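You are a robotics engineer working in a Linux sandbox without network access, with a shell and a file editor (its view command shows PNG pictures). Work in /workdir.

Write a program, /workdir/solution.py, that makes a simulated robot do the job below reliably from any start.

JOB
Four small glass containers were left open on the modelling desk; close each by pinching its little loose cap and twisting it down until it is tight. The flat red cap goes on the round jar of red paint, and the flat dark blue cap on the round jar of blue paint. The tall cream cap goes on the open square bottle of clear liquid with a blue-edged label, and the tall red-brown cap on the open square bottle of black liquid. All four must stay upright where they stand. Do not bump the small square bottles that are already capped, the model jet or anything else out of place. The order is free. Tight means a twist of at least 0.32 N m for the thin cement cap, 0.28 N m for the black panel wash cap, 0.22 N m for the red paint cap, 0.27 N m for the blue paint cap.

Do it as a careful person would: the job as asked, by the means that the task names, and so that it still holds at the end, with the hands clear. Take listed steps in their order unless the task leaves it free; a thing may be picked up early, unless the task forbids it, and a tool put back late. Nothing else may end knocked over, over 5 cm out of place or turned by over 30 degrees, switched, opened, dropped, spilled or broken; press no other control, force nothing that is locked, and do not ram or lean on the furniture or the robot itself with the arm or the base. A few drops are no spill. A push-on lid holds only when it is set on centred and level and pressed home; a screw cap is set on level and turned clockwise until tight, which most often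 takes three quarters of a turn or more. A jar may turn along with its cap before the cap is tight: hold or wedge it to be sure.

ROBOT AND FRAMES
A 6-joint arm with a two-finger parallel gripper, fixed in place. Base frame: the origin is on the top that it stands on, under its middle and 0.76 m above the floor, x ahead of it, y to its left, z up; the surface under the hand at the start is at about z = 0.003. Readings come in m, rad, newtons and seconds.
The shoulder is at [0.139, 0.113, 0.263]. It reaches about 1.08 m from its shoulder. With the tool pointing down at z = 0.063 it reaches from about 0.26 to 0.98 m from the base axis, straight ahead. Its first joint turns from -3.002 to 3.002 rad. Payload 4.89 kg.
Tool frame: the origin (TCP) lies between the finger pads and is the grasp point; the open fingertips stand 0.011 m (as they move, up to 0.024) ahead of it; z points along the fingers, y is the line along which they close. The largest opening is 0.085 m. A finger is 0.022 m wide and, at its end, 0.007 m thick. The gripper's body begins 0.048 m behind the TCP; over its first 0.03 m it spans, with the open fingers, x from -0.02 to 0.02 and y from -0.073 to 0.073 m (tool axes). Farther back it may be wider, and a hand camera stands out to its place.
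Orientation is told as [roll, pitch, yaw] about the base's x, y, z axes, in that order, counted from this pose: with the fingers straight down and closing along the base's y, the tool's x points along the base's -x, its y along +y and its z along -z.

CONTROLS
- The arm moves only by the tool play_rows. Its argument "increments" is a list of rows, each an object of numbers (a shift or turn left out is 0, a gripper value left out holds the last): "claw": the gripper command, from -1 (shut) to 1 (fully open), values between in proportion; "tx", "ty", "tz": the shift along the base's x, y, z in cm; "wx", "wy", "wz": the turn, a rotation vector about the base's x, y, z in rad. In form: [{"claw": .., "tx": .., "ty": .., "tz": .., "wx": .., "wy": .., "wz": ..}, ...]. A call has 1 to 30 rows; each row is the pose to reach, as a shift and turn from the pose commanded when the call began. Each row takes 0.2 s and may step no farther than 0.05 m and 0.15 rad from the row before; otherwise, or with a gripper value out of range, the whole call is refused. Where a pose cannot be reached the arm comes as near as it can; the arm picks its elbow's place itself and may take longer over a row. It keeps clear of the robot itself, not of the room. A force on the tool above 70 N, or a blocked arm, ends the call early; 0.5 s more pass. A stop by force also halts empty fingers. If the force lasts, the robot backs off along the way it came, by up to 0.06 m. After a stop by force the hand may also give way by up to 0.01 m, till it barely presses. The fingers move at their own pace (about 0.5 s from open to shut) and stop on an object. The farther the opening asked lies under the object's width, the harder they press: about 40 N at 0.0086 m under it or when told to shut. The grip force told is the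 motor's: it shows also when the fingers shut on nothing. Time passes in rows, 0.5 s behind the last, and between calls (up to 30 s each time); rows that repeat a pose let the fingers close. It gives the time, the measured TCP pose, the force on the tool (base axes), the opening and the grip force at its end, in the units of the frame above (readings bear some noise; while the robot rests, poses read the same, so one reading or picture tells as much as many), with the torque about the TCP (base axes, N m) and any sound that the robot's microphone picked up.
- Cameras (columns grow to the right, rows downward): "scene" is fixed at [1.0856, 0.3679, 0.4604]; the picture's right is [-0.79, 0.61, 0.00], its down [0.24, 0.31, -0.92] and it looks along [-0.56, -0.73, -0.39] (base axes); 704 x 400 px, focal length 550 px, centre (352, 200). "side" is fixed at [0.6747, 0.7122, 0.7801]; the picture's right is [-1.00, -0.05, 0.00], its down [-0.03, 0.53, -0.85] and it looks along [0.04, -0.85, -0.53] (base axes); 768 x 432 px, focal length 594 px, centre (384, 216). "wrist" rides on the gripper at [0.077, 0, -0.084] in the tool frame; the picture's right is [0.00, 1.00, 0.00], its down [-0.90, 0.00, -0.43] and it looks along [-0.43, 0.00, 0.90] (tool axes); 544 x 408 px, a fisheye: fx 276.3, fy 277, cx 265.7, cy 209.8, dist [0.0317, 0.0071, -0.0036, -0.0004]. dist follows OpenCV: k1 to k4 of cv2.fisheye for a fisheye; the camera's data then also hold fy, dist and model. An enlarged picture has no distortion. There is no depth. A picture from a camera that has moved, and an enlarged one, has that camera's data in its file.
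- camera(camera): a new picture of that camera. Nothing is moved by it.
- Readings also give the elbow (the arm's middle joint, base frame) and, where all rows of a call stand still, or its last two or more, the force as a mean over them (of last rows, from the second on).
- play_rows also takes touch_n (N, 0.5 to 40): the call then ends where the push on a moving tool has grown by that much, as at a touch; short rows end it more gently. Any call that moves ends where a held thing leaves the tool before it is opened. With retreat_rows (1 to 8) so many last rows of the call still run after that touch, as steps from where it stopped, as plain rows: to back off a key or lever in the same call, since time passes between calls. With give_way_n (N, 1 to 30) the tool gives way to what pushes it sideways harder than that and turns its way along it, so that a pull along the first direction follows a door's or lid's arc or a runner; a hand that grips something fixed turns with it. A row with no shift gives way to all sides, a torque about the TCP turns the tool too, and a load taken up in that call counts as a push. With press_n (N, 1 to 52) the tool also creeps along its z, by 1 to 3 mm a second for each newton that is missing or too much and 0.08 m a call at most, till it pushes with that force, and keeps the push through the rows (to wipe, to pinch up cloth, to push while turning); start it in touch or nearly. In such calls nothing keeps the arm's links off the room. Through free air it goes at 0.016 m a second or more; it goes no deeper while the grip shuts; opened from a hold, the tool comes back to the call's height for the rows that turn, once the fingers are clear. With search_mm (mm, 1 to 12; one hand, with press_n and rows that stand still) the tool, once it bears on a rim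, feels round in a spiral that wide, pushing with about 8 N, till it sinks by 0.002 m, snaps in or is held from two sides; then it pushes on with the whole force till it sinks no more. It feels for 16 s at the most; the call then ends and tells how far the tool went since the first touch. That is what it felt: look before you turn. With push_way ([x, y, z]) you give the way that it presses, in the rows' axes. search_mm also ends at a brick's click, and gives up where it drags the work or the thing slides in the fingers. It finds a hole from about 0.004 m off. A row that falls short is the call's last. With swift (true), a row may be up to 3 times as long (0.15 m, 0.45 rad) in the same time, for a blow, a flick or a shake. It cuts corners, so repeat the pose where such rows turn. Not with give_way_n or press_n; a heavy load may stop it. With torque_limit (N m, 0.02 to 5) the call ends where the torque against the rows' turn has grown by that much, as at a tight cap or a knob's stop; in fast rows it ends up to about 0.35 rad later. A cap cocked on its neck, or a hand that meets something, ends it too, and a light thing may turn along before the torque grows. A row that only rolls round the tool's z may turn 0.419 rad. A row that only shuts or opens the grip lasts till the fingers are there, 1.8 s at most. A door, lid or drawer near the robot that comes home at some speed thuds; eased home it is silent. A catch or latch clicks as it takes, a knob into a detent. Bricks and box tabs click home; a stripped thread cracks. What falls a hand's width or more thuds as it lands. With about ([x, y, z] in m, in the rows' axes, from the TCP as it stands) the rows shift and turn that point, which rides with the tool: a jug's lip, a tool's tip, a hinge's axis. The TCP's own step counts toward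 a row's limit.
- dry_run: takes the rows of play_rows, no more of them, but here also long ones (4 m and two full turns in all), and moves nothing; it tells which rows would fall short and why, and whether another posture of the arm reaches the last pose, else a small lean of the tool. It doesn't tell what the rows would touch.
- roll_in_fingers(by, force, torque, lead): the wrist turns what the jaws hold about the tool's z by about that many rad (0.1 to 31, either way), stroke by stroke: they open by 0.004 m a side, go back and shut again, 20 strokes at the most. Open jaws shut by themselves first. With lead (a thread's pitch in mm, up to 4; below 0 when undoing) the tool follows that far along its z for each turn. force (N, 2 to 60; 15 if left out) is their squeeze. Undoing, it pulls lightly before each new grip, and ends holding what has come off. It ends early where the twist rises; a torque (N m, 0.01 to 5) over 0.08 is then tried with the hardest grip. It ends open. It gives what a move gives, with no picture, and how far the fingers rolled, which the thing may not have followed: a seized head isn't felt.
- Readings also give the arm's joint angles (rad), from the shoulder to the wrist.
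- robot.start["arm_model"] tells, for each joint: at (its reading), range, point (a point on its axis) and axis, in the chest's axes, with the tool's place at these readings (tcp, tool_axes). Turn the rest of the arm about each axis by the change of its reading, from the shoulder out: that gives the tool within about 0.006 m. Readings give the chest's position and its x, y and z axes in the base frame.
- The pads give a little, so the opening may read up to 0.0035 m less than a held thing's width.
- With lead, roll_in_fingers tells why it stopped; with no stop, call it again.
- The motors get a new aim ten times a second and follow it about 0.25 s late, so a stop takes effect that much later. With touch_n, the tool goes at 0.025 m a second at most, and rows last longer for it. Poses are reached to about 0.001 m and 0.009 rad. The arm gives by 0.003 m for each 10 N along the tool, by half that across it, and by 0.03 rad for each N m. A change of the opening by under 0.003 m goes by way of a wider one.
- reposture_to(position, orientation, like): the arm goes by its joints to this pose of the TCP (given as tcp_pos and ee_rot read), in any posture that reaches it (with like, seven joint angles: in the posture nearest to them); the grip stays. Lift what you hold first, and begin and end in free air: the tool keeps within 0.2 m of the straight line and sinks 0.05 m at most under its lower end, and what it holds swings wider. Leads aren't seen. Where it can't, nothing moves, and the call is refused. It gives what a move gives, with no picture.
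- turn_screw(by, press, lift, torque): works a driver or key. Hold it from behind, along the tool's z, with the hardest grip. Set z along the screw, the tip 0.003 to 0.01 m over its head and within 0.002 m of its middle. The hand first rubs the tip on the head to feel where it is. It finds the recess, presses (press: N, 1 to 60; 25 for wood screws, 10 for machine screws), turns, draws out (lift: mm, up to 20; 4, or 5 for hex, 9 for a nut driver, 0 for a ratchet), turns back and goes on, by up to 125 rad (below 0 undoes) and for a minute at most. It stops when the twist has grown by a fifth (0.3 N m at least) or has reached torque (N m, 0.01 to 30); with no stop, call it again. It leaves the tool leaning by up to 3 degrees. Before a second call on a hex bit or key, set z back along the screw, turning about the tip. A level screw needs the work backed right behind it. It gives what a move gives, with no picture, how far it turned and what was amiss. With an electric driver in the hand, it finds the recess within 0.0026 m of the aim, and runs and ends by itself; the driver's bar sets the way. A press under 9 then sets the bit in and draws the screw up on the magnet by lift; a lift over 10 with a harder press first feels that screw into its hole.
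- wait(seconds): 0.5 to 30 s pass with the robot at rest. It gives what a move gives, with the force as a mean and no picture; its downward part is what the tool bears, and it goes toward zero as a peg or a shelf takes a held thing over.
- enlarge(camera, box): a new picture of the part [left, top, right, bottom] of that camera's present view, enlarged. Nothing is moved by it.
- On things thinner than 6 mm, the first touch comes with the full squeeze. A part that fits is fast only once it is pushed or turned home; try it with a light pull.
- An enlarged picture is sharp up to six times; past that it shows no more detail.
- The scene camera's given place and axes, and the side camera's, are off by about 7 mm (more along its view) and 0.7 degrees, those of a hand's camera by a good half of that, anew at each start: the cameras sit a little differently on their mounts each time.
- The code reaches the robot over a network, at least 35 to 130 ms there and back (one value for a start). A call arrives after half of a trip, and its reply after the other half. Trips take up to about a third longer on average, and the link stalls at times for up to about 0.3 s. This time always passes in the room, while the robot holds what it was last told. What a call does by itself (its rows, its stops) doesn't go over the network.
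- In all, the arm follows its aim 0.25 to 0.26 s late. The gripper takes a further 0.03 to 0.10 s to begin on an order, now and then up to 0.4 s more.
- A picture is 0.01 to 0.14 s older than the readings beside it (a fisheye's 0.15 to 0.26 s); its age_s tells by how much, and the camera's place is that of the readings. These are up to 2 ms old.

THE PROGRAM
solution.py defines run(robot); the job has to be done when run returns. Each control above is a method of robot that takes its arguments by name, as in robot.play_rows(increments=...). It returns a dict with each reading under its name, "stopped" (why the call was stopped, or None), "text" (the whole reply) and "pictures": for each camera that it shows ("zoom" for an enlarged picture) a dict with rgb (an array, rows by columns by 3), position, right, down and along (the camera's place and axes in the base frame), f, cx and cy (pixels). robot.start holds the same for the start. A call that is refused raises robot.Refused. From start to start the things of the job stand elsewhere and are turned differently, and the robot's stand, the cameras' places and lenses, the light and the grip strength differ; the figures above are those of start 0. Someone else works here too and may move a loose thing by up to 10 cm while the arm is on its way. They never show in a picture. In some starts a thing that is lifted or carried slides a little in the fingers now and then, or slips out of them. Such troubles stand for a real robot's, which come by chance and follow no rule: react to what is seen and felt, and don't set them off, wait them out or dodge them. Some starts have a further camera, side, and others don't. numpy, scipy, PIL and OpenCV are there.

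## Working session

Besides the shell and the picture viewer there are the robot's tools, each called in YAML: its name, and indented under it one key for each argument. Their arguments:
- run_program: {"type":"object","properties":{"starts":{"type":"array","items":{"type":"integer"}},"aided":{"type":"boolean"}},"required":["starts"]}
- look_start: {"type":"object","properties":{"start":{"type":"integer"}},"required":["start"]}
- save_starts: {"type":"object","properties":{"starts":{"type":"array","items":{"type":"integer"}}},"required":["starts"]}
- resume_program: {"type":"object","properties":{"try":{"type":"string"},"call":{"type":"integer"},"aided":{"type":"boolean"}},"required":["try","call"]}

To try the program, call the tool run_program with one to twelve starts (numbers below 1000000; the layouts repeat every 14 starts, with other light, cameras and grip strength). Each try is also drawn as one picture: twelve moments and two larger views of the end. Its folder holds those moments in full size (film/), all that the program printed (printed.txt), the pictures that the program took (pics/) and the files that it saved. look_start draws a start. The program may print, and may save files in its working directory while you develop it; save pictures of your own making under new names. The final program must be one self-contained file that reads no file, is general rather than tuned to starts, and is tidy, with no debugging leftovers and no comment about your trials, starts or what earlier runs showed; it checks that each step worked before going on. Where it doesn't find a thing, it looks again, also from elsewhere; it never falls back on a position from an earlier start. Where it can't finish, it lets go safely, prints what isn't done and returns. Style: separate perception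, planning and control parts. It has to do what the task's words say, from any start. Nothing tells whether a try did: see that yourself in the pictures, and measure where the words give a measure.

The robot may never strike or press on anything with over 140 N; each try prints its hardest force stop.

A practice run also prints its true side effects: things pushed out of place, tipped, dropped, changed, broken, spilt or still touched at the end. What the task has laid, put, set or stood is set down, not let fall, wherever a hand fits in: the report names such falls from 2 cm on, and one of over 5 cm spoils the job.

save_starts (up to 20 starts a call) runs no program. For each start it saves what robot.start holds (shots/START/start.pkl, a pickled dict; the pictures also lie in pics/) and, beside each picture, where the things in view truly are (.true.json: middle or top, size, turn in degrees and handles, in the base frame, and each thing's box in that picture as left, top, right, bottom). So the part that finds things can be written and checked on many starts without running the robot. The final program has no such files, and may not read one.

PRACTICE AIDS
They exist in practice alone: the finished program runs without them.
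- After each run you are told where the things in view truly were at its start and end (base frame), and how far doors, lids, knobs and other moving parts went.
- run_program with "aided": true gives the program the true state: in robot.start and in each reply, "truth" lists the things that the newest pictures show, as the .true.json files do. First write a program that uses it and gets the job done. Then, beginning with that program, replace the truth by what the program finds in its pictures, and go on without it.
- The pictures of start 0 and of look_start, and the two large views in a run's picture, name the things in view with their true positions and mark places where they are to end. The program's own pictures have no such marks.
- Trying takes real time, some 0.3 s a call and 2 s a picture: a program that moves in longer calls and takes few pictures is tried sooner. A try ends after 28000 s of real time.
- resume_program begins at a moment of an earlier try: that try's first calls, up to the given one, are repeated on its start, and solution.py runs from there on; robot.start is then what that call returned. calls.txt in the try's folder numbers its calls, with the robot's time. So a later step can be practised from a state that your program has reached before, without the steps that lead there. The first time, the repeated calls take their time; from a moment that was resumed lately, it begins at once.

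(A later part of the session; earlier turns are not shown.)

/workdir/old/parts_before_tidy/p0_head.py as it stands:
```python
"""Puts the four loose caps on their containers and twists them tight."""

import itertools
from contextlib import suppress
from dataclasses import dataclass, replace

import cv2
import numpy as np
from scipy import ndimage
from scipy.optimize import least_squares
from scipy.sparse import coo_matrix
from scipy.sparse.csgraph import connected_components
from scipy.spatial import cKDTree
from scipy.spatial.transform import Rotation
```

```bash
cd /workdir; cat parts/p0_head.py parts/p1_geometry.py parts/p2_room.py
```

```text
"""Puts the four loose caps on their containers and twists them tight.

The hand's camera maps the desk and finds each cap and container. A cap is pinched, set on the neck and screwed down to
its seat. A container would spin on the desk before its cap is tight, so the last few degrees are given with the shut
fingertips, which pin it down through the cap and turn till the wrist feels the torque.

The parts are geometry, perception, planning, control and the task. Lengths are in m, angles in rad and forces in N.
"""

import itertools
from contextlib import suppress
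from dataclasses import dataclass, replace

import cv2
import numpy as np
from scipy import ndimage
from scipy.optimize import least_squares
from scipy.sparse import coo_matrix
from scipy.sparse.csgraph import connected_components
from scipy.spatial import cKDTree
from scipy.spatial.transform import Rotation


# ======================================================================================
# Geometry: rotations, cameras, and the shapes of the arm and the hand
# ======================================================================================

UP = np.array([0.0, 0.0, 1.0])
FINGERS_DOWN = np.diag([-1.0, 1.0, -1.0])
FULL_OPENING = 0.085


def unit(v):
    v = np.asarray(v, float)
    return v / np.maximum(np.linalg.norm(v, axis=-1, keepdims=True), 1e-12)


def dot(a, b):
    return (a * b).sum(-1)


def turn(vector):
    vector = np.asarray(vector, float)
    return Rotation.from_rotvec(vector.reshape(-1, 3)).as_matrix().reshape(vector.shape + (3,))


def turn_between(a, b):
    """The rotation vector that takes the axes a to the axes b."""
    return Rotation.from_matrix(b @ a.T).as_rotvec()


def heading(angle):
    return np.stack([np.cos(angle), np.sin(angle), np.zeros_like(angle)], -1)


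def tool_axes(yaw, pitch=0.0, bank=0.0):
    """Fingers down and the camera looking along yaw, leant within the pads' plane (pitch) and across it (bank)."""
    about_x, about_y, about_z = map(turn, map(np.multiply.outer, (bank, pitch, yaw), np.eye(3)))
    return about_z @ FINGERS_DOWN @ about_x @ about_y


def at_height(point, z):
    return np.array([point[0], point[1], z])


def circle(centre, radius, count, axis=UP):
    """Points of a circle and their outward directions."""
    first = unit(np.cross(axis, UP if abs(axis[2]) < 0.9 else [0.0, -1.0, 0.0]))
    angles = np.linspace(0, 2 * np.pi, count, endpoint=False)
    outward = np.outer(np.cos(angles), first) + np.outer(np.sin(angles), np.cross(axis, first))
    return centre + radius * outward, outward


class View:
    """A picture with the pose and the lens of its camera."""

    def __init__(self, picture, hand=None):
        self.rgb = np.ascontiguousarray(picture["rgb"])
        self.given_position = np.array(picture["position"], float)
        axes = np.array([picture["right"], picture["down"], picture["along"]], float).T
        self.given_axes = Rotation.from_matrix(axes).as_matrix()
        self.position, self.axes = self.given_position, self.given_axes
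        self.focal = np.array([picture["f"], picture.get("fy", picture["f"])], float)
        self.dist = np.array(picture["dist"], float) if picture.get("model") == "fisheye" else None
        self.centre = np.array([picture["cx"], picture["cy"]], float) - 0.5
        self.size = np.array(self.rgb.shape[1::-1])
        self.clear = np.ones(self.rgb.shape[:2], bool) if hand is None else ~self._hidden_by(*hand)

    def _hidden_by(self, position, axes, opening):
        """The pixels that show the hand, what is between its fingers, or the rim of the lens."""
        pixels = self.pixels()
        rays, lens = self.rays(pixels) @ axes, (self.position - position) @ axes
        hidden = np.linalg.norm(pixels - self.centre, axis=-1) > (np.inf if self.dist is None else 1.08 * self.focal[0])
        for _, x, _, y, z in hand_boxes(opening):
            if 0 < x < lens[0]:
                points = lens + rays * (x + 0.002 - lens[0]) / np.minimum(rays[..., :1], -1e-6)
                hidden |= (abs(points[..., 1]) < y + 0.003) & (points[..., 2] < z + 0.004)
        return hidden

    def hide(self, centres, radii):
        """Marks what lies behind these balls as not seen."""
        clear = self.clear.astype(np.uint8)
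        for centre, radius in zip(centres, radii):
            depth = (centre - self.position) @ self.axes[:, 2]
            if depth > radius:
                cv2.circle(clear, self.project(centre).astype(int), int(self.focal[0] * radius / depth) + 6, 0, -1)
        self.clear = clear > 0
        return self

    def pixels(self):
        return np.stack(np.meshgrid(*map(np.arange, self.size)), -1)

    def remount(self, correction):
        """Applies a shift and a turn, in the camera's own axes, to its given pose."""
        self.position = self.given_position + self.given_axes @ correction[:3]
        self.axes = self.given_axes @ turn(correction[3:6])
        return self

    def _bend(self, angle):
        k, square = self.dist, angle * angle
        return 1 + square * (k[0] + square * (k[1] + square * (k[2] + square * k[3])))

    def project(self, points):
        """The pixels that show these points."""
        local = (np.asarray(points) - self.position) @ self.axes
        across, depth = local[..., :2], local[..., 2:]
        if self.dist is None:
            plane = across / np.maximum(depth, 1e-4)
        else:
            radius = np.hypot(across[..., :1], across[..., 1:]) + 1e-9
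            angle = np.minimum(np.arctan2(radius, depth), 1.5)
            plane = across / radius * angle * self._bend(angle)
        return plane * self.focal + self.centre

    def local_rays(self, pixels):
        """The directions, in the camera's own axes, that these pixels show."""
        plane = (np.asarray(pixels, float) - self.centre) / self.focal
        if self.dist is None:
            return unit(np.concatenate([plane, np.ones_like(plane[..., :1])], -1))
        radius = np.hypot(plane[..., :1], plane[..., 1:]) + 1e-9
        angle = radius
        for _ in range(6):
            angle = radius / self._bend(angle)
        return np.concatenate([plane / radius * np.sin(angle), np.cos(angle)], -1)

    def rays(self, pixels):
        return self.local_rays(pixels) @ self.axes.T

    def inside(self, pixels, border=0):
        return ((pixels >= border) & (pixels <= self.size - 1 - border)).all(-1)


def sample(image, pixels):
    """Bilinear values of an image at an array of pixels."""
    pixels = np.asarray(pixels, np.float32)
    flat = pixels.reshape(-1, 2)
    padded = np.resize(flat, (-(-len(flat) // 256), 256, 2))
    values = cv2.remap(image, padded, None, cv2.INTER_LINEAR, borderMode=cv2.BORDER_REPLICATE)
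    return values.reshape((-1,) + image.shape[2:])[:len(flat)].reshape(pixels.shape[:-1] + image.shape[2:])


def knuckle(opening):
    """Tool y and z of the pivot that carries a finger."""
    swing = opening / 2 - 0.0057
    return 0.0132 + swing, np.sqrt(0.0575 ** 2 - swing ** 2) - 0.0775


def tip_ahead(opening):
    """How far the fingertips stand ahead of the TCP."""
    return knuckle(opening)[1] + 0.0445


def hand_boxes(opening):
    """The hand as boxes (x from, x to, |y| from, |y| to, z of the front) that reach back to the wrist."""
    y, z = knuckle(opening)
    pad = opening / 2
    elbow_y = 0.060 + 0.09 * opening
    links = [(y + 0.024 + share * (elbow_y - y - 0.018), z - 0.001 - 0.040 * max(share - 0.25, 0))
             for share in (0.0, 0.25, 0.5, 0.75, 1.0)]
    return np.array([(-0.011, 0.011, pad, pad + 0.0075, z + 0.0445),
                     (-0.011, 0.011, pad, pad + 0.0140, z + 0.0390),
                     (-0.020, 0.020, pad, y + 0.0080, z + 0.0080),
                     (-0.020, 0.020, 0.0, y + 0.0080, -0.048),
                     (-0.020, 0.020, 0.0, 0.045, -0.060),
                     (-0.038, 0.038, 0.0, 0.038, -0.088),
                     (-0.056, 0.0, 0.0, 0.020, -0.074),
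                     (0.060, 0.102, 0.0, 0.018, -0.076)]
                    + [(-0.015, 0.015, pad, outer, front) for outer, front in links])


def hand_clearance(points, position, axes, boxes):
    """The least distance from the hand's boxes to any of the points (x, y, z, doubt), with its doubt added."""
    x, y, z = np.float32((points[:, :3] - position) @ axes).T
    back, front, inner, outer, ahead = np.float32(boxes).T[:, :, None]
    dx = np.maximum(np.maximum(back - x, x - front), 0)
    dy = np.maximum(np.maximum(inner - abs(y), abs(y) - outer), 0)
    dz = np.maximum(z - ahead, 0)
    return (np.sqrt((dx * dx + dy * dy + dz * dz).min(0)) + points[:, 3]).min(initial=1.0)


# Balls that cover the hand, in the tool's axes: (y, z, radius) along a finger, and (x, y, z, radius) for the whole.
FINGER_BALLS = ((0.052, -0.078, 0.018), (0.040, -0.045, 0.024), (0.018, -0.020, 0.024), (0.020, 0.010, 0.016))
HAND_BALLS = np.array([(0, 0, -0.125, 0.040), (0, 0, -0.090, 0.042), (-0.042, 0, -0.098, 0.030),
                       (0.082, 0, -0.097, 0.024), (0.052, 0, -0.115, 0.016), (0, 0, 0.010, 0.022)]
                      + [(0, side * y, z, radius) for side in (-1, 1) for y, z, radius in FINGER_BALLS])


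class Linkage:
    """Closed-form kinematics of the arm with its elbow up, sized from the arm's own model.

    A posture is (x, y, z of the TCP, lean about x, lean about y, angle of the last joint).
    """

    def __init__(self, start):
        model = start["arm_model"]
        chest, chest_axes = np.array(start["chest position"]), np.array(start["chest axes"]).T
        base, shoulder, _, elbow, wrist1, wrist2, wrist3 = np.array(model["point"]) @ chest_axes.T + chest
        left = chest_axes @ model["axis"][1]
        link = chest_axes @ model["axis"][5]
        wrist3 = wrist2 + link * ((wrist3 - wrist2) @ link)
        self.base = base
        self.offsets = [(point - base) @ left for point in (shoulder, elbow, wrist2)]
        self.upper_arm = np.linalg.norm(np.cross(elbow - shoulder, left))
        self.forearm = np.linalg.norm(wrist1 - elbow)
        self.wrist = np.linalg.norm(wrist3 - wrist2)
        self.hand = np.linalg.norm(chest_axes @ model["tcp"] + chest - wrist3)
        self.roll_limit = min(abs(end) for end in model["range"][6]) - 0.2

    def _joints(self, position, along):
        """Points and axes of the six joints, and the slack left in the arm's reach."""
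        wrist3 = position - self.hand * along
        out = wrist3 - self.base
        radius = np.hypot(out[..., 0], out[..., 1])
        aside = np.arcsin(np.minimum(self.offsets[2] / radius, 1.0))
        left = heading(np.arctan2(out[..., 1], out[..., 0]) - aside + np.pi / 2)
        link = unit(np.cross(along, left))
        wrist2 = wrist3 - self.wrist * link
        wrist1 = wrist2 - (self.offsets[2] - self.offsets[1]) * left
        root = self.base + self.offsets[1] * left
        span = np.linalg.norm(wrist1 - root, axis=-1, keepdims=True)
        ahead = (wrist1 - root) / span
        part = (self.upper_arm ** 2 - self.forearm ** 2 + span ** 2) / (2 * span)
        elbow = root + part * ahead + np.sqrt(np.maximum(self.upper_arm ** 2 - part ** 2, 0)) * np.cross(ahead, left)
        slack = np.min([self.upper_arm + self.forearm - span[..., 0], span[..., 0] - 0.12,
                        (radius - self.offsets[2]) / 6], axis=0)
        points = self.base, self.base + self.offsets[0] * left, elbow, wrist1, wrist2, wrist3
        return points, (UP, left, left, left, link, along), slack

    def _roll(self, position, axes):
        left = self._joints(position, axes[..., 2])[1][1]
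        return np.arctan2(dot(np.cross(left, axes[..., 1]), axes[..., 2]), dot(left, axes[..., 1]))

    def posture(self, position, axes):
        tilt = np.cross(-UP, axes[..., 2])
        lean = unit(tilt) * np.arctan2(np.linalg.norm(tilt, axis=-1), -axes[..., 2, 2])[..., None]
        return np.concatenate([position, lean[..., :2], self._roll(position, axes)[..., None]], -1)

    def pose(self, posture):
        position, axes = posture[..., :3], turn(posture[..., 3:] * [1, 1, 0]) @ FINGERS_DOWN
        return position, axes @ turn((posture[..., 5] - self._roll(position, axes))[..., None] * UP)

    def balls(self, position, axes):
        """Centres and radii of balls that cover arm and hand, and how far the arm is from its limits and itself."""
        (_, shoulder, elbow, wrist1, wrist2, wrist3), (_, left, _, _, link, along), slack = \
            self._joints(position, axes[..., 2])
        outer_elbow = elbow + (self.offsets[0] - self.offsets[1]) * left
        forearm = elbow + 0.09 * unit(wrist1 - elbow)
        tubes = ((shoulder, outer_elbow, 0.059, 0.059, 9), (outer_elbow + 0.015 * left, elbow, 0.060, 0.060, 6),
                 (elbow, forearm, 0.060, 0.042, 4), (forearm, wrist1, 0.041, 0.041, 12),
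                 (wrist1 - 0.036 * left, wrist2, 0.041, 0.042, 7), (wrist2 - 0.020 * link, wrist3, 0.043, 0.043, 4),
                 (wrist3 - 0.020 * along, wrist3 + 0.085 * along, 0.043, 0.043, 4))
        centres = [np.linspace(a, b, count, axis=-2) for a, b, _, _, count in tubes]
        radii = [np.linspace(first, last, count) for _, _, first, last, count in tubes]
        hand = position[..., None, :] + HAND_BALLS[:, :3] @ np.swapaxes(axes, -1, -2)
        trunk = np.concatenate([centres[0], np.linspace(self.base - 0.12 * UP, shoulder, 4, axis=-2)], -2)
        apart = np.linalg.norm(hand[..., None, :] - trunk[..., None, :, :], axis=-1) - HAND_BALLS[:, 3:] - 0.06
        in_front = np.minimum(wrist1[..., 0], position[..., 0] - 0.05) - 0.005
        own_room = np.min([2 * slack, apart.min((-2, -1)), in_front], axis=0)
        return np.concatenate(centres + [hand], -2), np.concatenate(radii + [HAND_BALLS[:, 3]]), own_room

    def jacobian(self, position, axes):
        points, joint_axes, _ = self._joints(position, axes[:, 2])
        return np.vstack([np.cross(joint_axes, position - np.array(points)).T, np.transpose(joint_axes)])


# ======================================================================================
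# Perception of the room: the desk lamp and the work mat
# ======================================================================================

# The shape of the lamp, about the spot under its shade: two arms of twin rods, and the shade.
LAMP_JOINTS = np.array([(-0.196, -0.332, 0.020), (-0.234, -0.209, 0.497), (-0.046, 0.034, 0.307)])
ROD_RADIUS = 0.0053
ROD_OFFSET = np.array([0.0062, 0.0015, 0.0])
SHADE_AXIS = np.array([(0.0, 0.052, 0.300), (0.0, -0.050, 0.260)])
SHADE_PROFILE = ((0.0, 0.027), (0.2, 0.029), (0.35, 0.046), (0.5, 0.060), (0.7, 0.074), (0.85, 0.081), (1.0, 0.086))


def shade_surface(per_ring, rings):
    """Points on the lamp's shade and their outward directions, in the lamp's own frame."""
    back, rim = SHADE_AXIS
    axis, shares = unit(rim - back), np.linspace(0, 1, rings)
    radii = np.interp(shares, *np.transpose(SHADE_PROFILE))
    slopes = np.gradient(radii, shares * np.linalg.norm(rim - back))
    ends = (0, radii[0], 2), (1, radii[-1], -0.6), (1, radii[-1], -2.5)
    parts = []
    for share, radius, slope in [*zip(shares, radii, slopes), *ends]:
        points, outward = circle(back + share * (rim - back), radius, per_ring, axis)
        parts.append((points, unit(outward - slope * axis)))
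    return tuple(np.vstack(part) for part in zip(*parts))


def lamp_surface():
    """Points all round the lamp, in its own frame; the shade is squared off to keep the arm well off its rim."""
    rods = [circle(centre + side * ROD_OFFSET, ROD_RADIUS, 8, unit(b - a))[0]
            for a, b in zip(LAMP_JOINTS, LAMP_JOINTS[1:]) for centre in np.linspace(a, b, 80) for side in (-1, 1)]
    knobs = [circle(joint + [side, 0, 0], 0.012, 12, np.eye(3)[0])[0]
             for joint in LAMP_JOINTS for side in (-0.014, 0.014)]
    shade, axis = shade_surface(120, 21)[0], unit(SHADE_AXIS[1] - SHADE_AXIS[0])
    outward = np.cross(axis, np.cross(shade - SHADE_AXIS[0], axis))
    bulge = 1 / np.linalg.norm(unit(np.c_[outward[:, 0], np.hypot(*outward.T[1:])]), 7, axis=1, keepdims=True) - 1
    return np.vstack(rods + knobs + [shade + bulge * outward])


def placed(points, places, shift=1.0):
    """The points at each of the places (x, y, yaw)."""
    x, y, yaw = np.atleast_2d(places).T[:, :, None]
    c, s = np.cos(yaw), np.sin(yaw)
    return np.stack(np.broadcast_arrays(c * points[:, 0] - s * points[:, 1] + shift * x,
                                        s * points[:, 0] + c * points[:, 1] + shift * y, points[:, 2]), -1)


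def darkness(view):
    """How black each pixel is, and whether it shows the room."""
    value = view.rgb.max(2).astype(np.float32)
    level = np.log(value + 6) - np.log(np.percentile(value, 90))
    dark = np.dstack([np.clip((-0.6 - level) / 1.0, 0, 1), view.clear]).astype(np.float32)
    dark[[0, -1], :, 1] = dark[:, [0, -1], 1] = 0
    return dark


def lamp_outline(view, places, count):
    """For each place, points on the lamp's outline in this view and the outward directions there."""
    points, outward = (placed(part, places, shift) for part, shift in zip(shade_surface(count, 9), (1.0, 0.0)))
    facing = dot(unit(view.position - points), outward)
    grazing = np.argpartition(abs(facing), count, axis=1)[:, :count, None]
    parts = [(np.take_along_axis(points, grazing, 1), np.take_along_axis(outward, grazing, 1))]
    for a, b in zip(LAMP_JOINTS, LAMP_JOINTS[1:]):
        centres = placed(np.linspace(a, b, count // 3 + 2)[1:-1], places)
        aside = unit(np.cross(placed(np.array([b - a]), places, 0.0), centres - view.position))
        half = ROD_RADIUS + abs(dot(aside, placed(ROD_OFFSET[None], places, 0.0)))[..., None]
        parts += [(centres + side * half * aside, side * aside) for side in (-1, 1)]
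    return (np.concatenate(part, 1) for part in zip(*parts))


def lamp_match(view, dark, places, count, reach, shifts):
    """How well the lamp at each place explains the black shapes in a view that may be off by any of the shifts."""
    points, outward = lamp_outline(view, places, count)
    inner, outer = (view.project(points + step * outward) for step in (-min(reach, ROD_RADIUS), reach))
    scores = []
    for shift in shifts:
        within, inner_clear = np.moveaxis(sample(dark, inner + shift), -1, 0)
        beyond, outer_clear = np.moveaxis(sample(dark, outer + shift), -1, 0)
        evidence = inner_clear * (outer_clear * (within - beyond) + 0.4 * (within - 1.2))
        scores.append(evidence.mean(1) - 0.0004 * shift @ shift)
    return np.max(scores, axis=0)


def best_lamp_place(views, places, stages):
    """Narrows the places down in stages of (outline points, reach, shift step, kept places, step to neighbours)."""
    darks = [darkness(view) for view in views]
    neighbours = np.array(list(itertools.product((-1, 0, 1), repeat=3))) * [1, 1, 3]
    for count, reach, shift_step, kept, step in stages:
        shifts = level_grid(np.zeros(3), 12.5, shift_step)[..., :2].reshape(-1, 2)
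        shifts = shifts[np.linalg.norm(shifts, axis=1) < 13]
        batches = np.array_split(places, len(places) // 500 + 1)
        scores = sum(np.concatenate([lamp_match(view, dark, batch, count, reach, shifts) for batch in batches])
                     for view, dark in zip(views, darks))
        best = np.argsort(-scores)[:kept]
        places = np.unique((places[best, None] + step * neighbours).reshape(-1, 3).round(5), axis=0)
    return places[0], scores.max()


def wall_behind(places):
    """For places of the lamp, the plane (normal, offset) just behind its foot on the desk's back edge."""
    normal = heading(np.atleast_2d(places)[:, 2] + np.pi / 2)
    return np.c_[normal, 0.02 - dot(normal, placed(LAMP_JOINTS[:1], places)[:, 0])]


def find_lamp(views, mat, mat_yaw):
    """The rough place (x, y, yaw) of the black desk lamp, which stands about square to the mat, or None."""
    spots = level_grid(at_height(mat, SHADE_AXIS[:, 2].mean()), 0.8, 0.02).reshape(-1, 3)
    black, light = np.zeros((2, len(spots)), bool)
    for view in views:
        pixels = view.project(spots)
        dark, clear = sample(cv2.blur(darkness(view), (15, 15)), pixels).T
        black |= view.inside(pixels) & (dark > 0.75)
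        light |= view.inside(pixels) & (dark < 0.05) & (clear > 0.99) & (view.dist is None)
    yaws = mat_yaw + np.radians(np.add.outer(np.arange(0, 360, 90), np.arange(-8, 9, 4))).ravel()
    places = np.array([(x, y, yaw) for x, y, _ in spots[black & ~light] for yaw in yaws]).reshape(-1, 3)
    places = places[(wall_behind(places) @ np.array([[0, 0, 0, 1], [*mat, 1]]).T > 0.2).all(1)]
    if not len(places):
        return None
    place, match = best_lamp_place(views, places, ((18, 0.014, 8, 150, 0.009), (24, 0.008, 4, 30, 0.005),
                                                   (36, 0.005, 3, 10, 0.003), (48, 0.004, 2, 1, 0.0)))
    return place if match > 0.145 else None


def refine_lamp(views, rough):
    """The place of the lamp near a rough one, from views whose poses are exact."""
    places = rough + np.array(list(itertools.product(np.arange(-3, 4), repeat=3))) * [0.008, 0.008, 0.024]
    return best_lamp_place(views, places, ((24, 0.008, 13, 20, 0.004), (48, 0.005, 13, 10, 0.002),
                                           (60, 0.004, 13, 5, 0.001), (60, 0.004, 13, 1, 0.0)))[0]


def mat_mask(view):
    hue, saturation, value = cv2.cvtColor(cv2.GaussianBlur(view.rgb, (0, 0), 1), cv2.COLOR_RGB2HSV).transpose(2, 0, 1)
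    return (hue > 98) & (hue < 122) & (saturation > 150) & (value > 50)


def find_mat(views, desk_level):
    """The middle of the blue work mat and the direction of its long side."""
    cell = 0.01
    ahead, aside = np.arange(-0.3, 1.3, cell), np.arange(-1.0, 1.0, cell)
    grid = np.stack(np.meshgrid(ahead, aside, [desk_level], indexing="ij"), -1)[:, :, 0]
    blue = np.zeros(grid.shape[:2], bool)
    for view in views:
        pixels = view.project(grid)
        blue |= view.inside(pixels) & (sample(mat_mask(view).astype(np.float32), pixels) > 0.5)
    labels, count = ndimage.label(ndimage.binary_closing(blue, iterations=2))
    if not count:
        return None
    sizes = np.bincount(labels.ravel())[1:]
    if sizes.max() * cell ** 2 < 0.012:
        return None
    largest = grid[labels == sizes.argmax() + 1].mean(0)
    parts = [k + 1 for k, size in enumerate(sizes)
             if size > 0.15 * sizes.max() and np.linalg.norm(grid[labels == k + 1].mean(0) - largest) < 0.35]
    middle, sides, degrees = cv2.minAreaRect(grid[np.isin(labels, parts)][:, :2].astype(np.float32))
    return at_height(middle, desk_level), np.radians(degrees + (90 if sides[1] > sides[0] else 0))
```

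```bash
cd /workdir; cat parts/p3_stereo.py parts/p4_things.py
```

```text
# ======================================================================================
# Perception of depth: the mount of the hand's camera and the shape of the clutter
# ======================================================================================


def grey(view):
    return cv2.cvtColor(view.rgb, cv2.COLOR_RGB2GRAY)


def ray_gaps(starts_a, rays_a, starts_b, rays_b):
    """By what angle two rays miss each other, and where they come closest."""
    base, normal = starts_b - starts_a, np.cross(rays_a, rays_b)
    square = np.maximum(dot(normal, normal), 1e-9)
    far_a, far_b = dot(np.cross(base, rays_b), normal) / square, dot(np.cross(base, rays_a), normal) / square
    miss = dot(base, normal) / np.sqrt(square) / np.hypot(far_a, far_b)
    return miss, starts_a + far_a[..., None] * rays_a, np.minimum(far_a, far_b)


def matched_features(views):
    """Pairs of views and of rays, in each camera's own axes, that show the same spot."""
    sift, features = cv2.SIFT_create(900, contrastThreshold=0.02), []
    for view in views:
        clear = cv2.erode(view.clear.astype(np.uint8), np.ones((9, 9)))
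        spots, marks = sift.detectAndCompute(cv2.resize(grey(view), None, fx=2, fy=2, interpolation=cv2.INTER_CUBIC),
                                             cv2.resize(clear, None, fx=2, fy=2))
        sharp = [k for k, spot in enumerate(spots) if spot.size < 24]
        pixels = (np.array([spots[k].pt for k in sharp]).reshape(-1, 2) - 0.75) / 2
        features.append((view.local_rays(pixels), marks[sharp] if sharp else None))
    pairs = []
    for a, b in itertools.combinations(range(len(views)), 2):
        (rays_a, marks_a), (rays_b, marks_b) = features[a], features[b]
        if min(len(rays_a), len(rays_b)) < 10 or not 0.04 < np.linalg.norm(views[a].position - views[b].position) < 0.4:
            continue
        found = [(best.queryIdx, best.trainIdx) for best, second in cv2.BFMatcher().knnMatch(marks_a, marks_b, k=2)
                 if best.distance < 0.72 * second.distance]
        first, other = np.array(found, int).reshape(-1, 2).T
        miss, points, far = ray_gaps(views[a].position, rays_a[first] @ views[a].axes.T,
                                     views[b].position, rays_b[other] @ views[b].axes.T)
        good = (abs(miss) < 0.06) & (far > 0.1) & (points[:, 2] > -0.08) & (points[:, 2] < 0.2)
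        pairs += [(a, b, *rays_a[i], *rays_b[j]) for i, j in zip(first[good], other[good])]
    return np.array(pairs).reshape(-1, 8)


def find_mount(views):
    """The correction to the given pose of the hand's camera that makes the rays of matched features meet."""
    pairs = matched_features(views)
    positions = np.array([view.given_position for view in views])
    axes = np.array([view.given_axes for view in views])

    def misses(correction):
        starts, turned = positions + axes @ correction[:3], axes @ turn(correction[3:])
        a, b = pairs[:, :2].T.astype(int)
        return ray_gaps(starts[a], (turned[a] @ pairs[:, 2:5, None])[..., 0],
                        starts[b], (turned[b] @ pairs[:, 5:8, None])[..., 0])[0]

    correction = np.zeros(6)
    for scale in (0.01, 0.003, 0.001):
        correction = least_squares(lambda guess: np.r_[misses(guess), 0.05 * guess], correction,
                                   loss="cauchy", f_scale=scale).x
    return correction


class Plumb:
    """The fine detail of a view, as a camera at the same spot would see it that points straight down."""

    WINDOW = (7, 7)

    def __init__(self, view, focal):
        self.position, self.focal = view.position, focal
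        rays = view.rays(view.pixels()[::8, ::8][view.clear[::8, ::8]])
        spots = (focal * rays[:, :2] / np.maximum(-rays[:, 2:], 0.01)).clip(-focal, focal)
        self.corner = np.floor(spots.min(0))
        across = np.stack(np.meshgrid(*map(np.arange, self.corner, spots.max(0))), -1) / focal
        rays = np.dstack([across, -np.ones(across.shape[:2])])
        pixels = view.project(view.position + rays)
        seen = view.inside(pixels) & (sample(view.clear.astype(np.float32), pixels) > 0.99)
        self.seen = cv2.erode(seen.astype(np.uint8), np.ones(self.WINDOW), borderValue=0)
        blur = 0.55 * max(view.focal[0] / focal, 1.0)
        image = np.log(sample(cv2.GaussianBlur(grey(view).astype(np.float32), (0, 0), blur), pixels) + 25)
        detail = image - cv2.GaussianBlur(image, (0, 0), 2.0)
        self.detail = self.seen * detail / np.sqrt(cv2.blur(detail * detail, self.WINDOW) + 0.004 ** 2)
        slopes = [np.int16(1000 * cv2.Sobel(image, -1, *way, scale=1 / 8)) for way in ((1, 0), (0, 1))]
        self.edges = np.nonzero(cv2.Canny(*slopes, 10, 18, L2gradient=True) * self.seen)
        self.rays = rays[self.edges]

    def likeness(self, other, z):
        """At each edge pixel, how well the other view agrees if it lies at height z, and whether that view sees it."""
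        scale = (self.position[2] - z) / (other.position[2] - z)
        parallax = self.focal * (self.position - other.position)[:2] / (other.position[2] - z)
        shift = parallax + scale * self.corner - other.corner
        seen = other.seen[tuple((scale * self.edges[k] + shift[1 - k]).astype(int).clip(0, other.seen.shape[k] - 1)
                                for k in (0, 1))]
        detail = cv2.warpAffine(other.detail, np.c_[scale * np.eye(2), shift], self.detail.shape[::-1],
                                flags=cv2.WARP_INVERSE_MAP | cv2.INTER_LINEAR)
        return cv2.blur(detail * self.detail, self.WINDOW)[self.edges].clip(0, 1) * seen, seen

    def edge_points(self, others, highest):
        """Where the edges lie in space, as far as the other views agree on it beyond doubt."""
        base = np.median([np.linalg.norm(other.position - self.position) for other in others])
        nearness = np.arange(1 / (self.position[2] + 0.015), 1 / (self.position[2] - highest), 1 / (self.focal * base))
        scores = np.zeros((len(nearness), len(self.rays)), np.float32)
        for level, z in enumerate(self.position[2] - 1 / nearness):
            alike, seen = np.sum([self.likeness(other, z) for other in others], axis=0)
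            scores[level] = alike / np.maximum(seen + 0.3, 2.3)
        best, each = scores.argmax(0).clip(1, len(nearness) - 2), np.arange(len(self.rays))
        below, peak, above = (scores[best + k, each] for k in (-1, 0, 1))
        rival = np.where(abs(np.arange(len(nearness))[:, None] - best) > 4, scores, 0).max(0)
        sure = (peak > 0.4) & (peak > rival + 0.05) & (peak > np.maximum(below, above))
        level = best[sure] + 0.5 * (above - below)[sure] / (2 * peak - above - below)[sure]
        return self.position + self.rays[sure] / np.interp(level, np.arange(len(nearness)), nearness)[:, None]


def edge_cloud(views, focal, highest, tolerance, witnesses):
    """Points on the edges of things, kept if so many further views find them as well."""
    plumbs = [Plumb(view, focal) for view in views]
    clouds = []
    for plumb in plumbs:
        others = sorted(plumbs, key=lambda other: np.linalg.norm(other.position - plumb.position))[1:6]
        clouds.append(plumb.edge_points(others, highest))
    points = np.vstack(clouds)
    votes = sum(np.isfinite(cKDTree(cloud * [1, 1, 0.5]).query(points * [1, 1, 0.5], distance_upper_bound=tolerance)[0])
                for cloud in clouds)
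    return points[votes > witnesses]


def tidied(cloud):
    """The cloud, thinned out and rid of lone specks; a fourth column tells how far a sparse point may be doubted."""
    _, first, counts = np.unique(np.floor(cloud / 0.0015), axis=0, return_index=True, return_counts=True)
    points = cloud[first]
    links = cKDTree(points).query_pairs(0.007, output_type="ndarray").T
    graph = coo_matrix((np.ones(links.shape[1]), links), shape=(len(points),) * 2)
    _, clumps = connected_components(graph, directed=False)
    solid = cKDTree(points[np.bincount(clumps, counts)[clumps] >= 40])
    points = points[np.isfinite(solid.query(points, distance_upper_bound=0.013)[0])]
    density = cKDTree(cloud * [1, 1, 0.6]).query_ball_point(points * [1, 1, 0.6], 0.003, return_length=True)
    return np.c_[points, 0.010 * np.maximum(1 - density / 16, 0)]


def find_wall(cloud, rough):
    """The plane of the outermost long line of raised edges behind a rough plane, or that plane if there is none."""
    behind = cloud[(abs(cloud[:, :3] @ rough[:3] + rough[3] + 0.045) < 0.055) & (cloud[:, 2] > 0.02), :3]
    lines = []
    for normal in turn(np.outer(np.radians(np.arange(-4, 4.1, 0.25)), UP)) @ rough[:3]:
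        cells = np.unique(np.round(np.c_[behind @ normal / 0.003, behind @ np.cross(normal, UP) / 0.01]), axis=0)
        offsets, lengths = np.unique(cells[:, 0], return_counts=True)
        if lengths.max(initial=0) >= 15:
            outermost = offsets[lengths > 0.6 * lengths.max()].min()
            lines.append(((lengths ** 2).sum(), np.r_[normal, -0.003 * outermost - 0.003]))
    return max(lines, key=lambda line: line[0])[1] if lines else rough


# ======================================================================================
# Perception of the things of the job: round outlines at known heights, told apart by colour
# ======================================================================================


@dataclass(frozen=True)
class Kind:
    """A thing's size, its round edges as (height, radius), and the tints of its middle and its rim."""
    name: str
    radius: float
    shoulder: float
    height: float
    rings: tuple
    tints: tuple


@dataclass(frozen=True)
class Job:
    """A cap and its container, how far the tight cap reaches down over the neck, and the twist that makes it tight."""
    cap: Kind
    container: Kind
    overlap: float
    torque: float

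    def seat(self, foot):
        """Where the foot of the tight cap lies when the container's foot is here."""
        return foot + (self.container.height - self.overlap) * UP


# Sizes are (radius, height of the shoulder, full height).
FLAT_CAP, TALL_CAP = (0.0155, 0.013, 0.013), (0.0135, 0.026, 0.026)
JAR, BOTTLE = (0.016, 0.033, 0.042), (0.026, 0.036, 0.050)
JAR_RINGS = ((0.0286, 0.0156), (0.0296, 0.0122))
JOBS = (
    Job(Kind("red paint cap", *FLAT_CAP, ((0.0116, 0.0155),), ((0.68, 0.10, -0.75), (0.68, 0.15, -0.75))),
        Kind("red paint jar", *JAR, JAR_RINGS, ((0.12, -0.34, -0.42), (0.63, 0.00, -0.95))), 0.009, 0.22),
    Job(Kind("blue paint cap", *FLAT_CAP, ((0.0112, 0.0155),), ((-0.20, 0.34, -0.85), (-0.22, 0.38, -0.85))),
        Kind("blue paint jar", *JAR, JAR_RINGS, ((0.10, -0.32, -0.44), (-0.11, 0.24, -0.87))), 0.009, 0.27),
    Job(Kind("black panel wash cap", *TALL_CAP, ((0.0249, 0.0135),), ((0.36, -0.01, -0.90), (0.32, 0.07, -0.85))),
        Kind("black panel wash", *BOTTLE, ((0.0275, 0.0167), (0.0335, 0.0096)),
             ((0.01, 0.00, -1.80), (0.00, -0.02, -1.15))), 0.010, 0.28),
    Job(Kind("thin cement cap", *TALL_CAP, ((0.0259, 0.0135),), ((0.07, -0.18, -0.06), (0.07, -0.18, -0.06))),
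        Kind("thin cement", *BOTTLE, ((0.0264, 0.0167),), ((-0.04, -0.03, -0.35), (-0.07, -0.03, -0.46))), 0.010, 0.32))
LEAST_TINT_TOLERANCES = np.array([(0.05, 0.05, 0.30), (0.12, 0.12, 0.35)])
TINT_TOLERANCE_GAINS = np.array([(0.4, 0, 0), (0, 0.4, 0), (0.04, 0.04, 0.25)])


def level_grid(middle, half, cell):
    steps = np.arange(-int(half / cell), int(half / cell) + 1) * cell
    return middle + np.stack(np.meshgrid(steps, steps, [0.0]), -1)[:, :, 0]


def seen_from_above(view, points):
    """The pixels of the points, and whether the view shows them steeply from above."""
    pixels, toward = view.project(points), view.position - points
    steep = toward[..., 2] ** 2 > (0.25 if view.dist is None else 0.5) * dot(toward, toward)
    return pixels, view.inside(pixels, 2) & steep & (sample(view.clear.astype(np.float32), pixels) > 0.99)


def edge_field(view, grid):
    """The view's edges on a level grid as two maps of their doubled direction, and a map of where it sees the grid."""
    pixels, seen = seen_from_above(view, grid)
    image = np.log(sample(cv2.GaussianBlur(view.rgb.astype(np.float32), (0, 0), 0.6), pixels) + 20)
    dx, dy = cv2.Sobel(image, -1, 1, 0, scale=1 / 8), cv2.Sobel(image, -1, 0, 1, scale=1 / 8)
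    strength = np.sqrt((dx * dx + dy * dy).sum(-1))
    weight = seen / (strength * (strength + 0.03) + 1e-9)
    return np.dstack([(dx * dx - dy * dy).sum(-1) * weight, (2 * dx * dy).sum(-1) * weight, seen]).astype(np.float32)


def ring_match(field, radius):
    """At each cell, how well the edges follow a ring of this radius (in cells) around it."""
    x, y = np.meshgrid(*[np.arange(-int(radius) - 3, int(radius) + 4)] * 2)
    ring = np.exp(-0.5 * ((np.hypot(x, y) - radius) / 0.8) ** 2)
    ring, angle = ring / ring.sum(), 2 * np.arctan2(y, x)
    cosine, sine, seen = (cv2.filter2D(field[..., k], -1, ring * part, borderType=cv2.BORDER_CONSTANT)
                          for k, part in enumerate((np.cos(angle), np.sin(angle), 1.0)))
    return (cosine + sine) / np.hypot(seen, 0.7)


def white_of(views):
    """The colour that the white paper has in this light."""
    colours = np.vstack([view.rgb[view.clear][::7] for view in views]).astype(float)
    colours = colours[(colours.max(1) < 245) & (colours.min(1) > 0.6 * colours.max(1))]
    return np.median(colours[colours.sum(1) > np.percentile(colours.sum(1), 65)], axis=0)


def tint(views, white, points):
    """Redness, blueness and lightness, against white, of what the views show at the points."""
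    tints = []
    for view in views:
        pixels, seen = seen_from_above(view, points)
        if seen.mean() > 0.6:
            red, green, blue = np.log((np.median(sample(view.rgb, pixels[seen]), axis=0) + 8) / (white + 8))
            tints.append((red - green, blue - green, green))
    return np.median(tints, axis=0) if tints else np.full(3, np.inf)


def resemblance(views, white, kind, foot, match):
    """How much a thing whose outline matches so well here is like this kind, colours and all; 1 at the most."""
    height, radius = kind.rings[0]
    rounds = [circle(foot + height * UP, share * radius, 24)[0] for share in (0.25, 0.5, 0.87)]
    seen = [tint(views, white, np.vstack(rounds[:2])), tint(views, white, rounds[2])]
    tolerances = LEAST_TINT_TOLERANCES + np.abs(kind.tints) @ TINT_TOLERANCE_GAINS
    return match ** 2 * np.exp(-0.5 * ((np.subtract(seen, kind.tints) / tolerances) ** 2).max())


def outline_match(views, rings, middle, half, cell):
    """For feet on a level grid, how well the views show these rings above them."""
    matches = []
    for height, radius in rings:
        grid = level_grid(middle + height * UP, half, cell)
        matches.append(ring_match(sum(edge_field(view, grid) for view in views), radius / cell))
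    return np.mean(matches, axis=0)


def likely_spots(views, white, kind, middle, half):
    """The spots where wide views may show a thing of this kind, the likeliest first."""
    match = outline_match(views, kind.rings[:1], middle, half, 0.0013)
    peaks = (match == ndimage.maximum_filter(match, 13)) & (match > 0.08)
    strongest = np.argsort(-match[peaks])[:60]
    spots = level_grid(middle, half, 0.0013)[peaks][strongest]
    worth = np.array([resemblance(views, white, kind, *found) for found in zip(spots, match[peaks][strongest])])
    return [spots[k] for k in np.argsort(-worth)[:4] if worth[k] > 0.015]


def vertex(below, peak, above):
    """Where the parabola through three evenly spaced values peaks, in steps from the middle one."""
    return float(np.clip(0.5 * (above - below) / max(2 * peak - above - below, 1e-9), -1, 1))


def fit_on_level(views, kind, near):
    """The foot, as high as the given one, at which a thing of this kind fits close views best, and how well."""
    cell, margin = 0.0003, 55
    match = outline_match(views, kind.rings, near, 0.03, cell)[margin:-margin, margin:-margin]
    row, column = np.add(np.unravel_index(match[1:-1, 1:-1].argmax(), np.subtract(match.shape, 2)), 1)
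    cells = np.array([column + vertex(*match[row, column - 1:column + 2]),
                      row + vertex(*match[row - 1:row + 2, column])])
    return near + np.r_[(cells - len(match) // 2) * cell, 0], match[row, column]


def fit_in_space(views, kind, near):
    """The foot at which a thing of this kind fits close views from several sides best, and how well."""
    step = 0.0012
    feet, matches = zip(*[fit_on_level(views, kind, near + k * step * UP) for k in range(-7, 8)])
    best = 1 + np.argmax(matches[1:-1])
    return fit_on_level(views, kind, feet[best] + step * vertex(*matches[best - 1:best + 2]) * UP)


def identify(views, white, kind, near, ground):
    """The foot of what close views show near here, if it is more like this kind than like any other, or None."""
    foot, match = fit_in_space(views, kind, near)
    rivals = [resemblance(views, white, other, *fit_on_level(views, other, at_height(foot, level)))
              for job in JOBS for other, level in ((job.cap, near[2]), (job.container, ground)) if other is not kind]
    return foot if match > 0.37 and resemblance(views, white, kind, foot, match) > max(0.05, *rivals) else None


def belongs_to(points, kind, foot):
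    """Which of the points lie on a thing of this kind that stands here."""
    away = np.linalg.norm(points[:, :2] - foot[:2], axis=1)
    return (away < kind.radius + 0.007) & (points[:, 2] < foot[2] + kind.height + 0.007)


def hull_of(kind, foot):
    """Points (x, y, z, doubt) round a thing of this kind that stands here."""
    rounds = [(kind.shoulder / 2, kind.radius), (kind.shoulder, kind.radius), (kind.height, 0.013)]
    return np.pad(np.vstack([circle(foot + height * UP, radius, 48)[0] for height, radius in rounds]), ((0, 0), (0, 1)))
```

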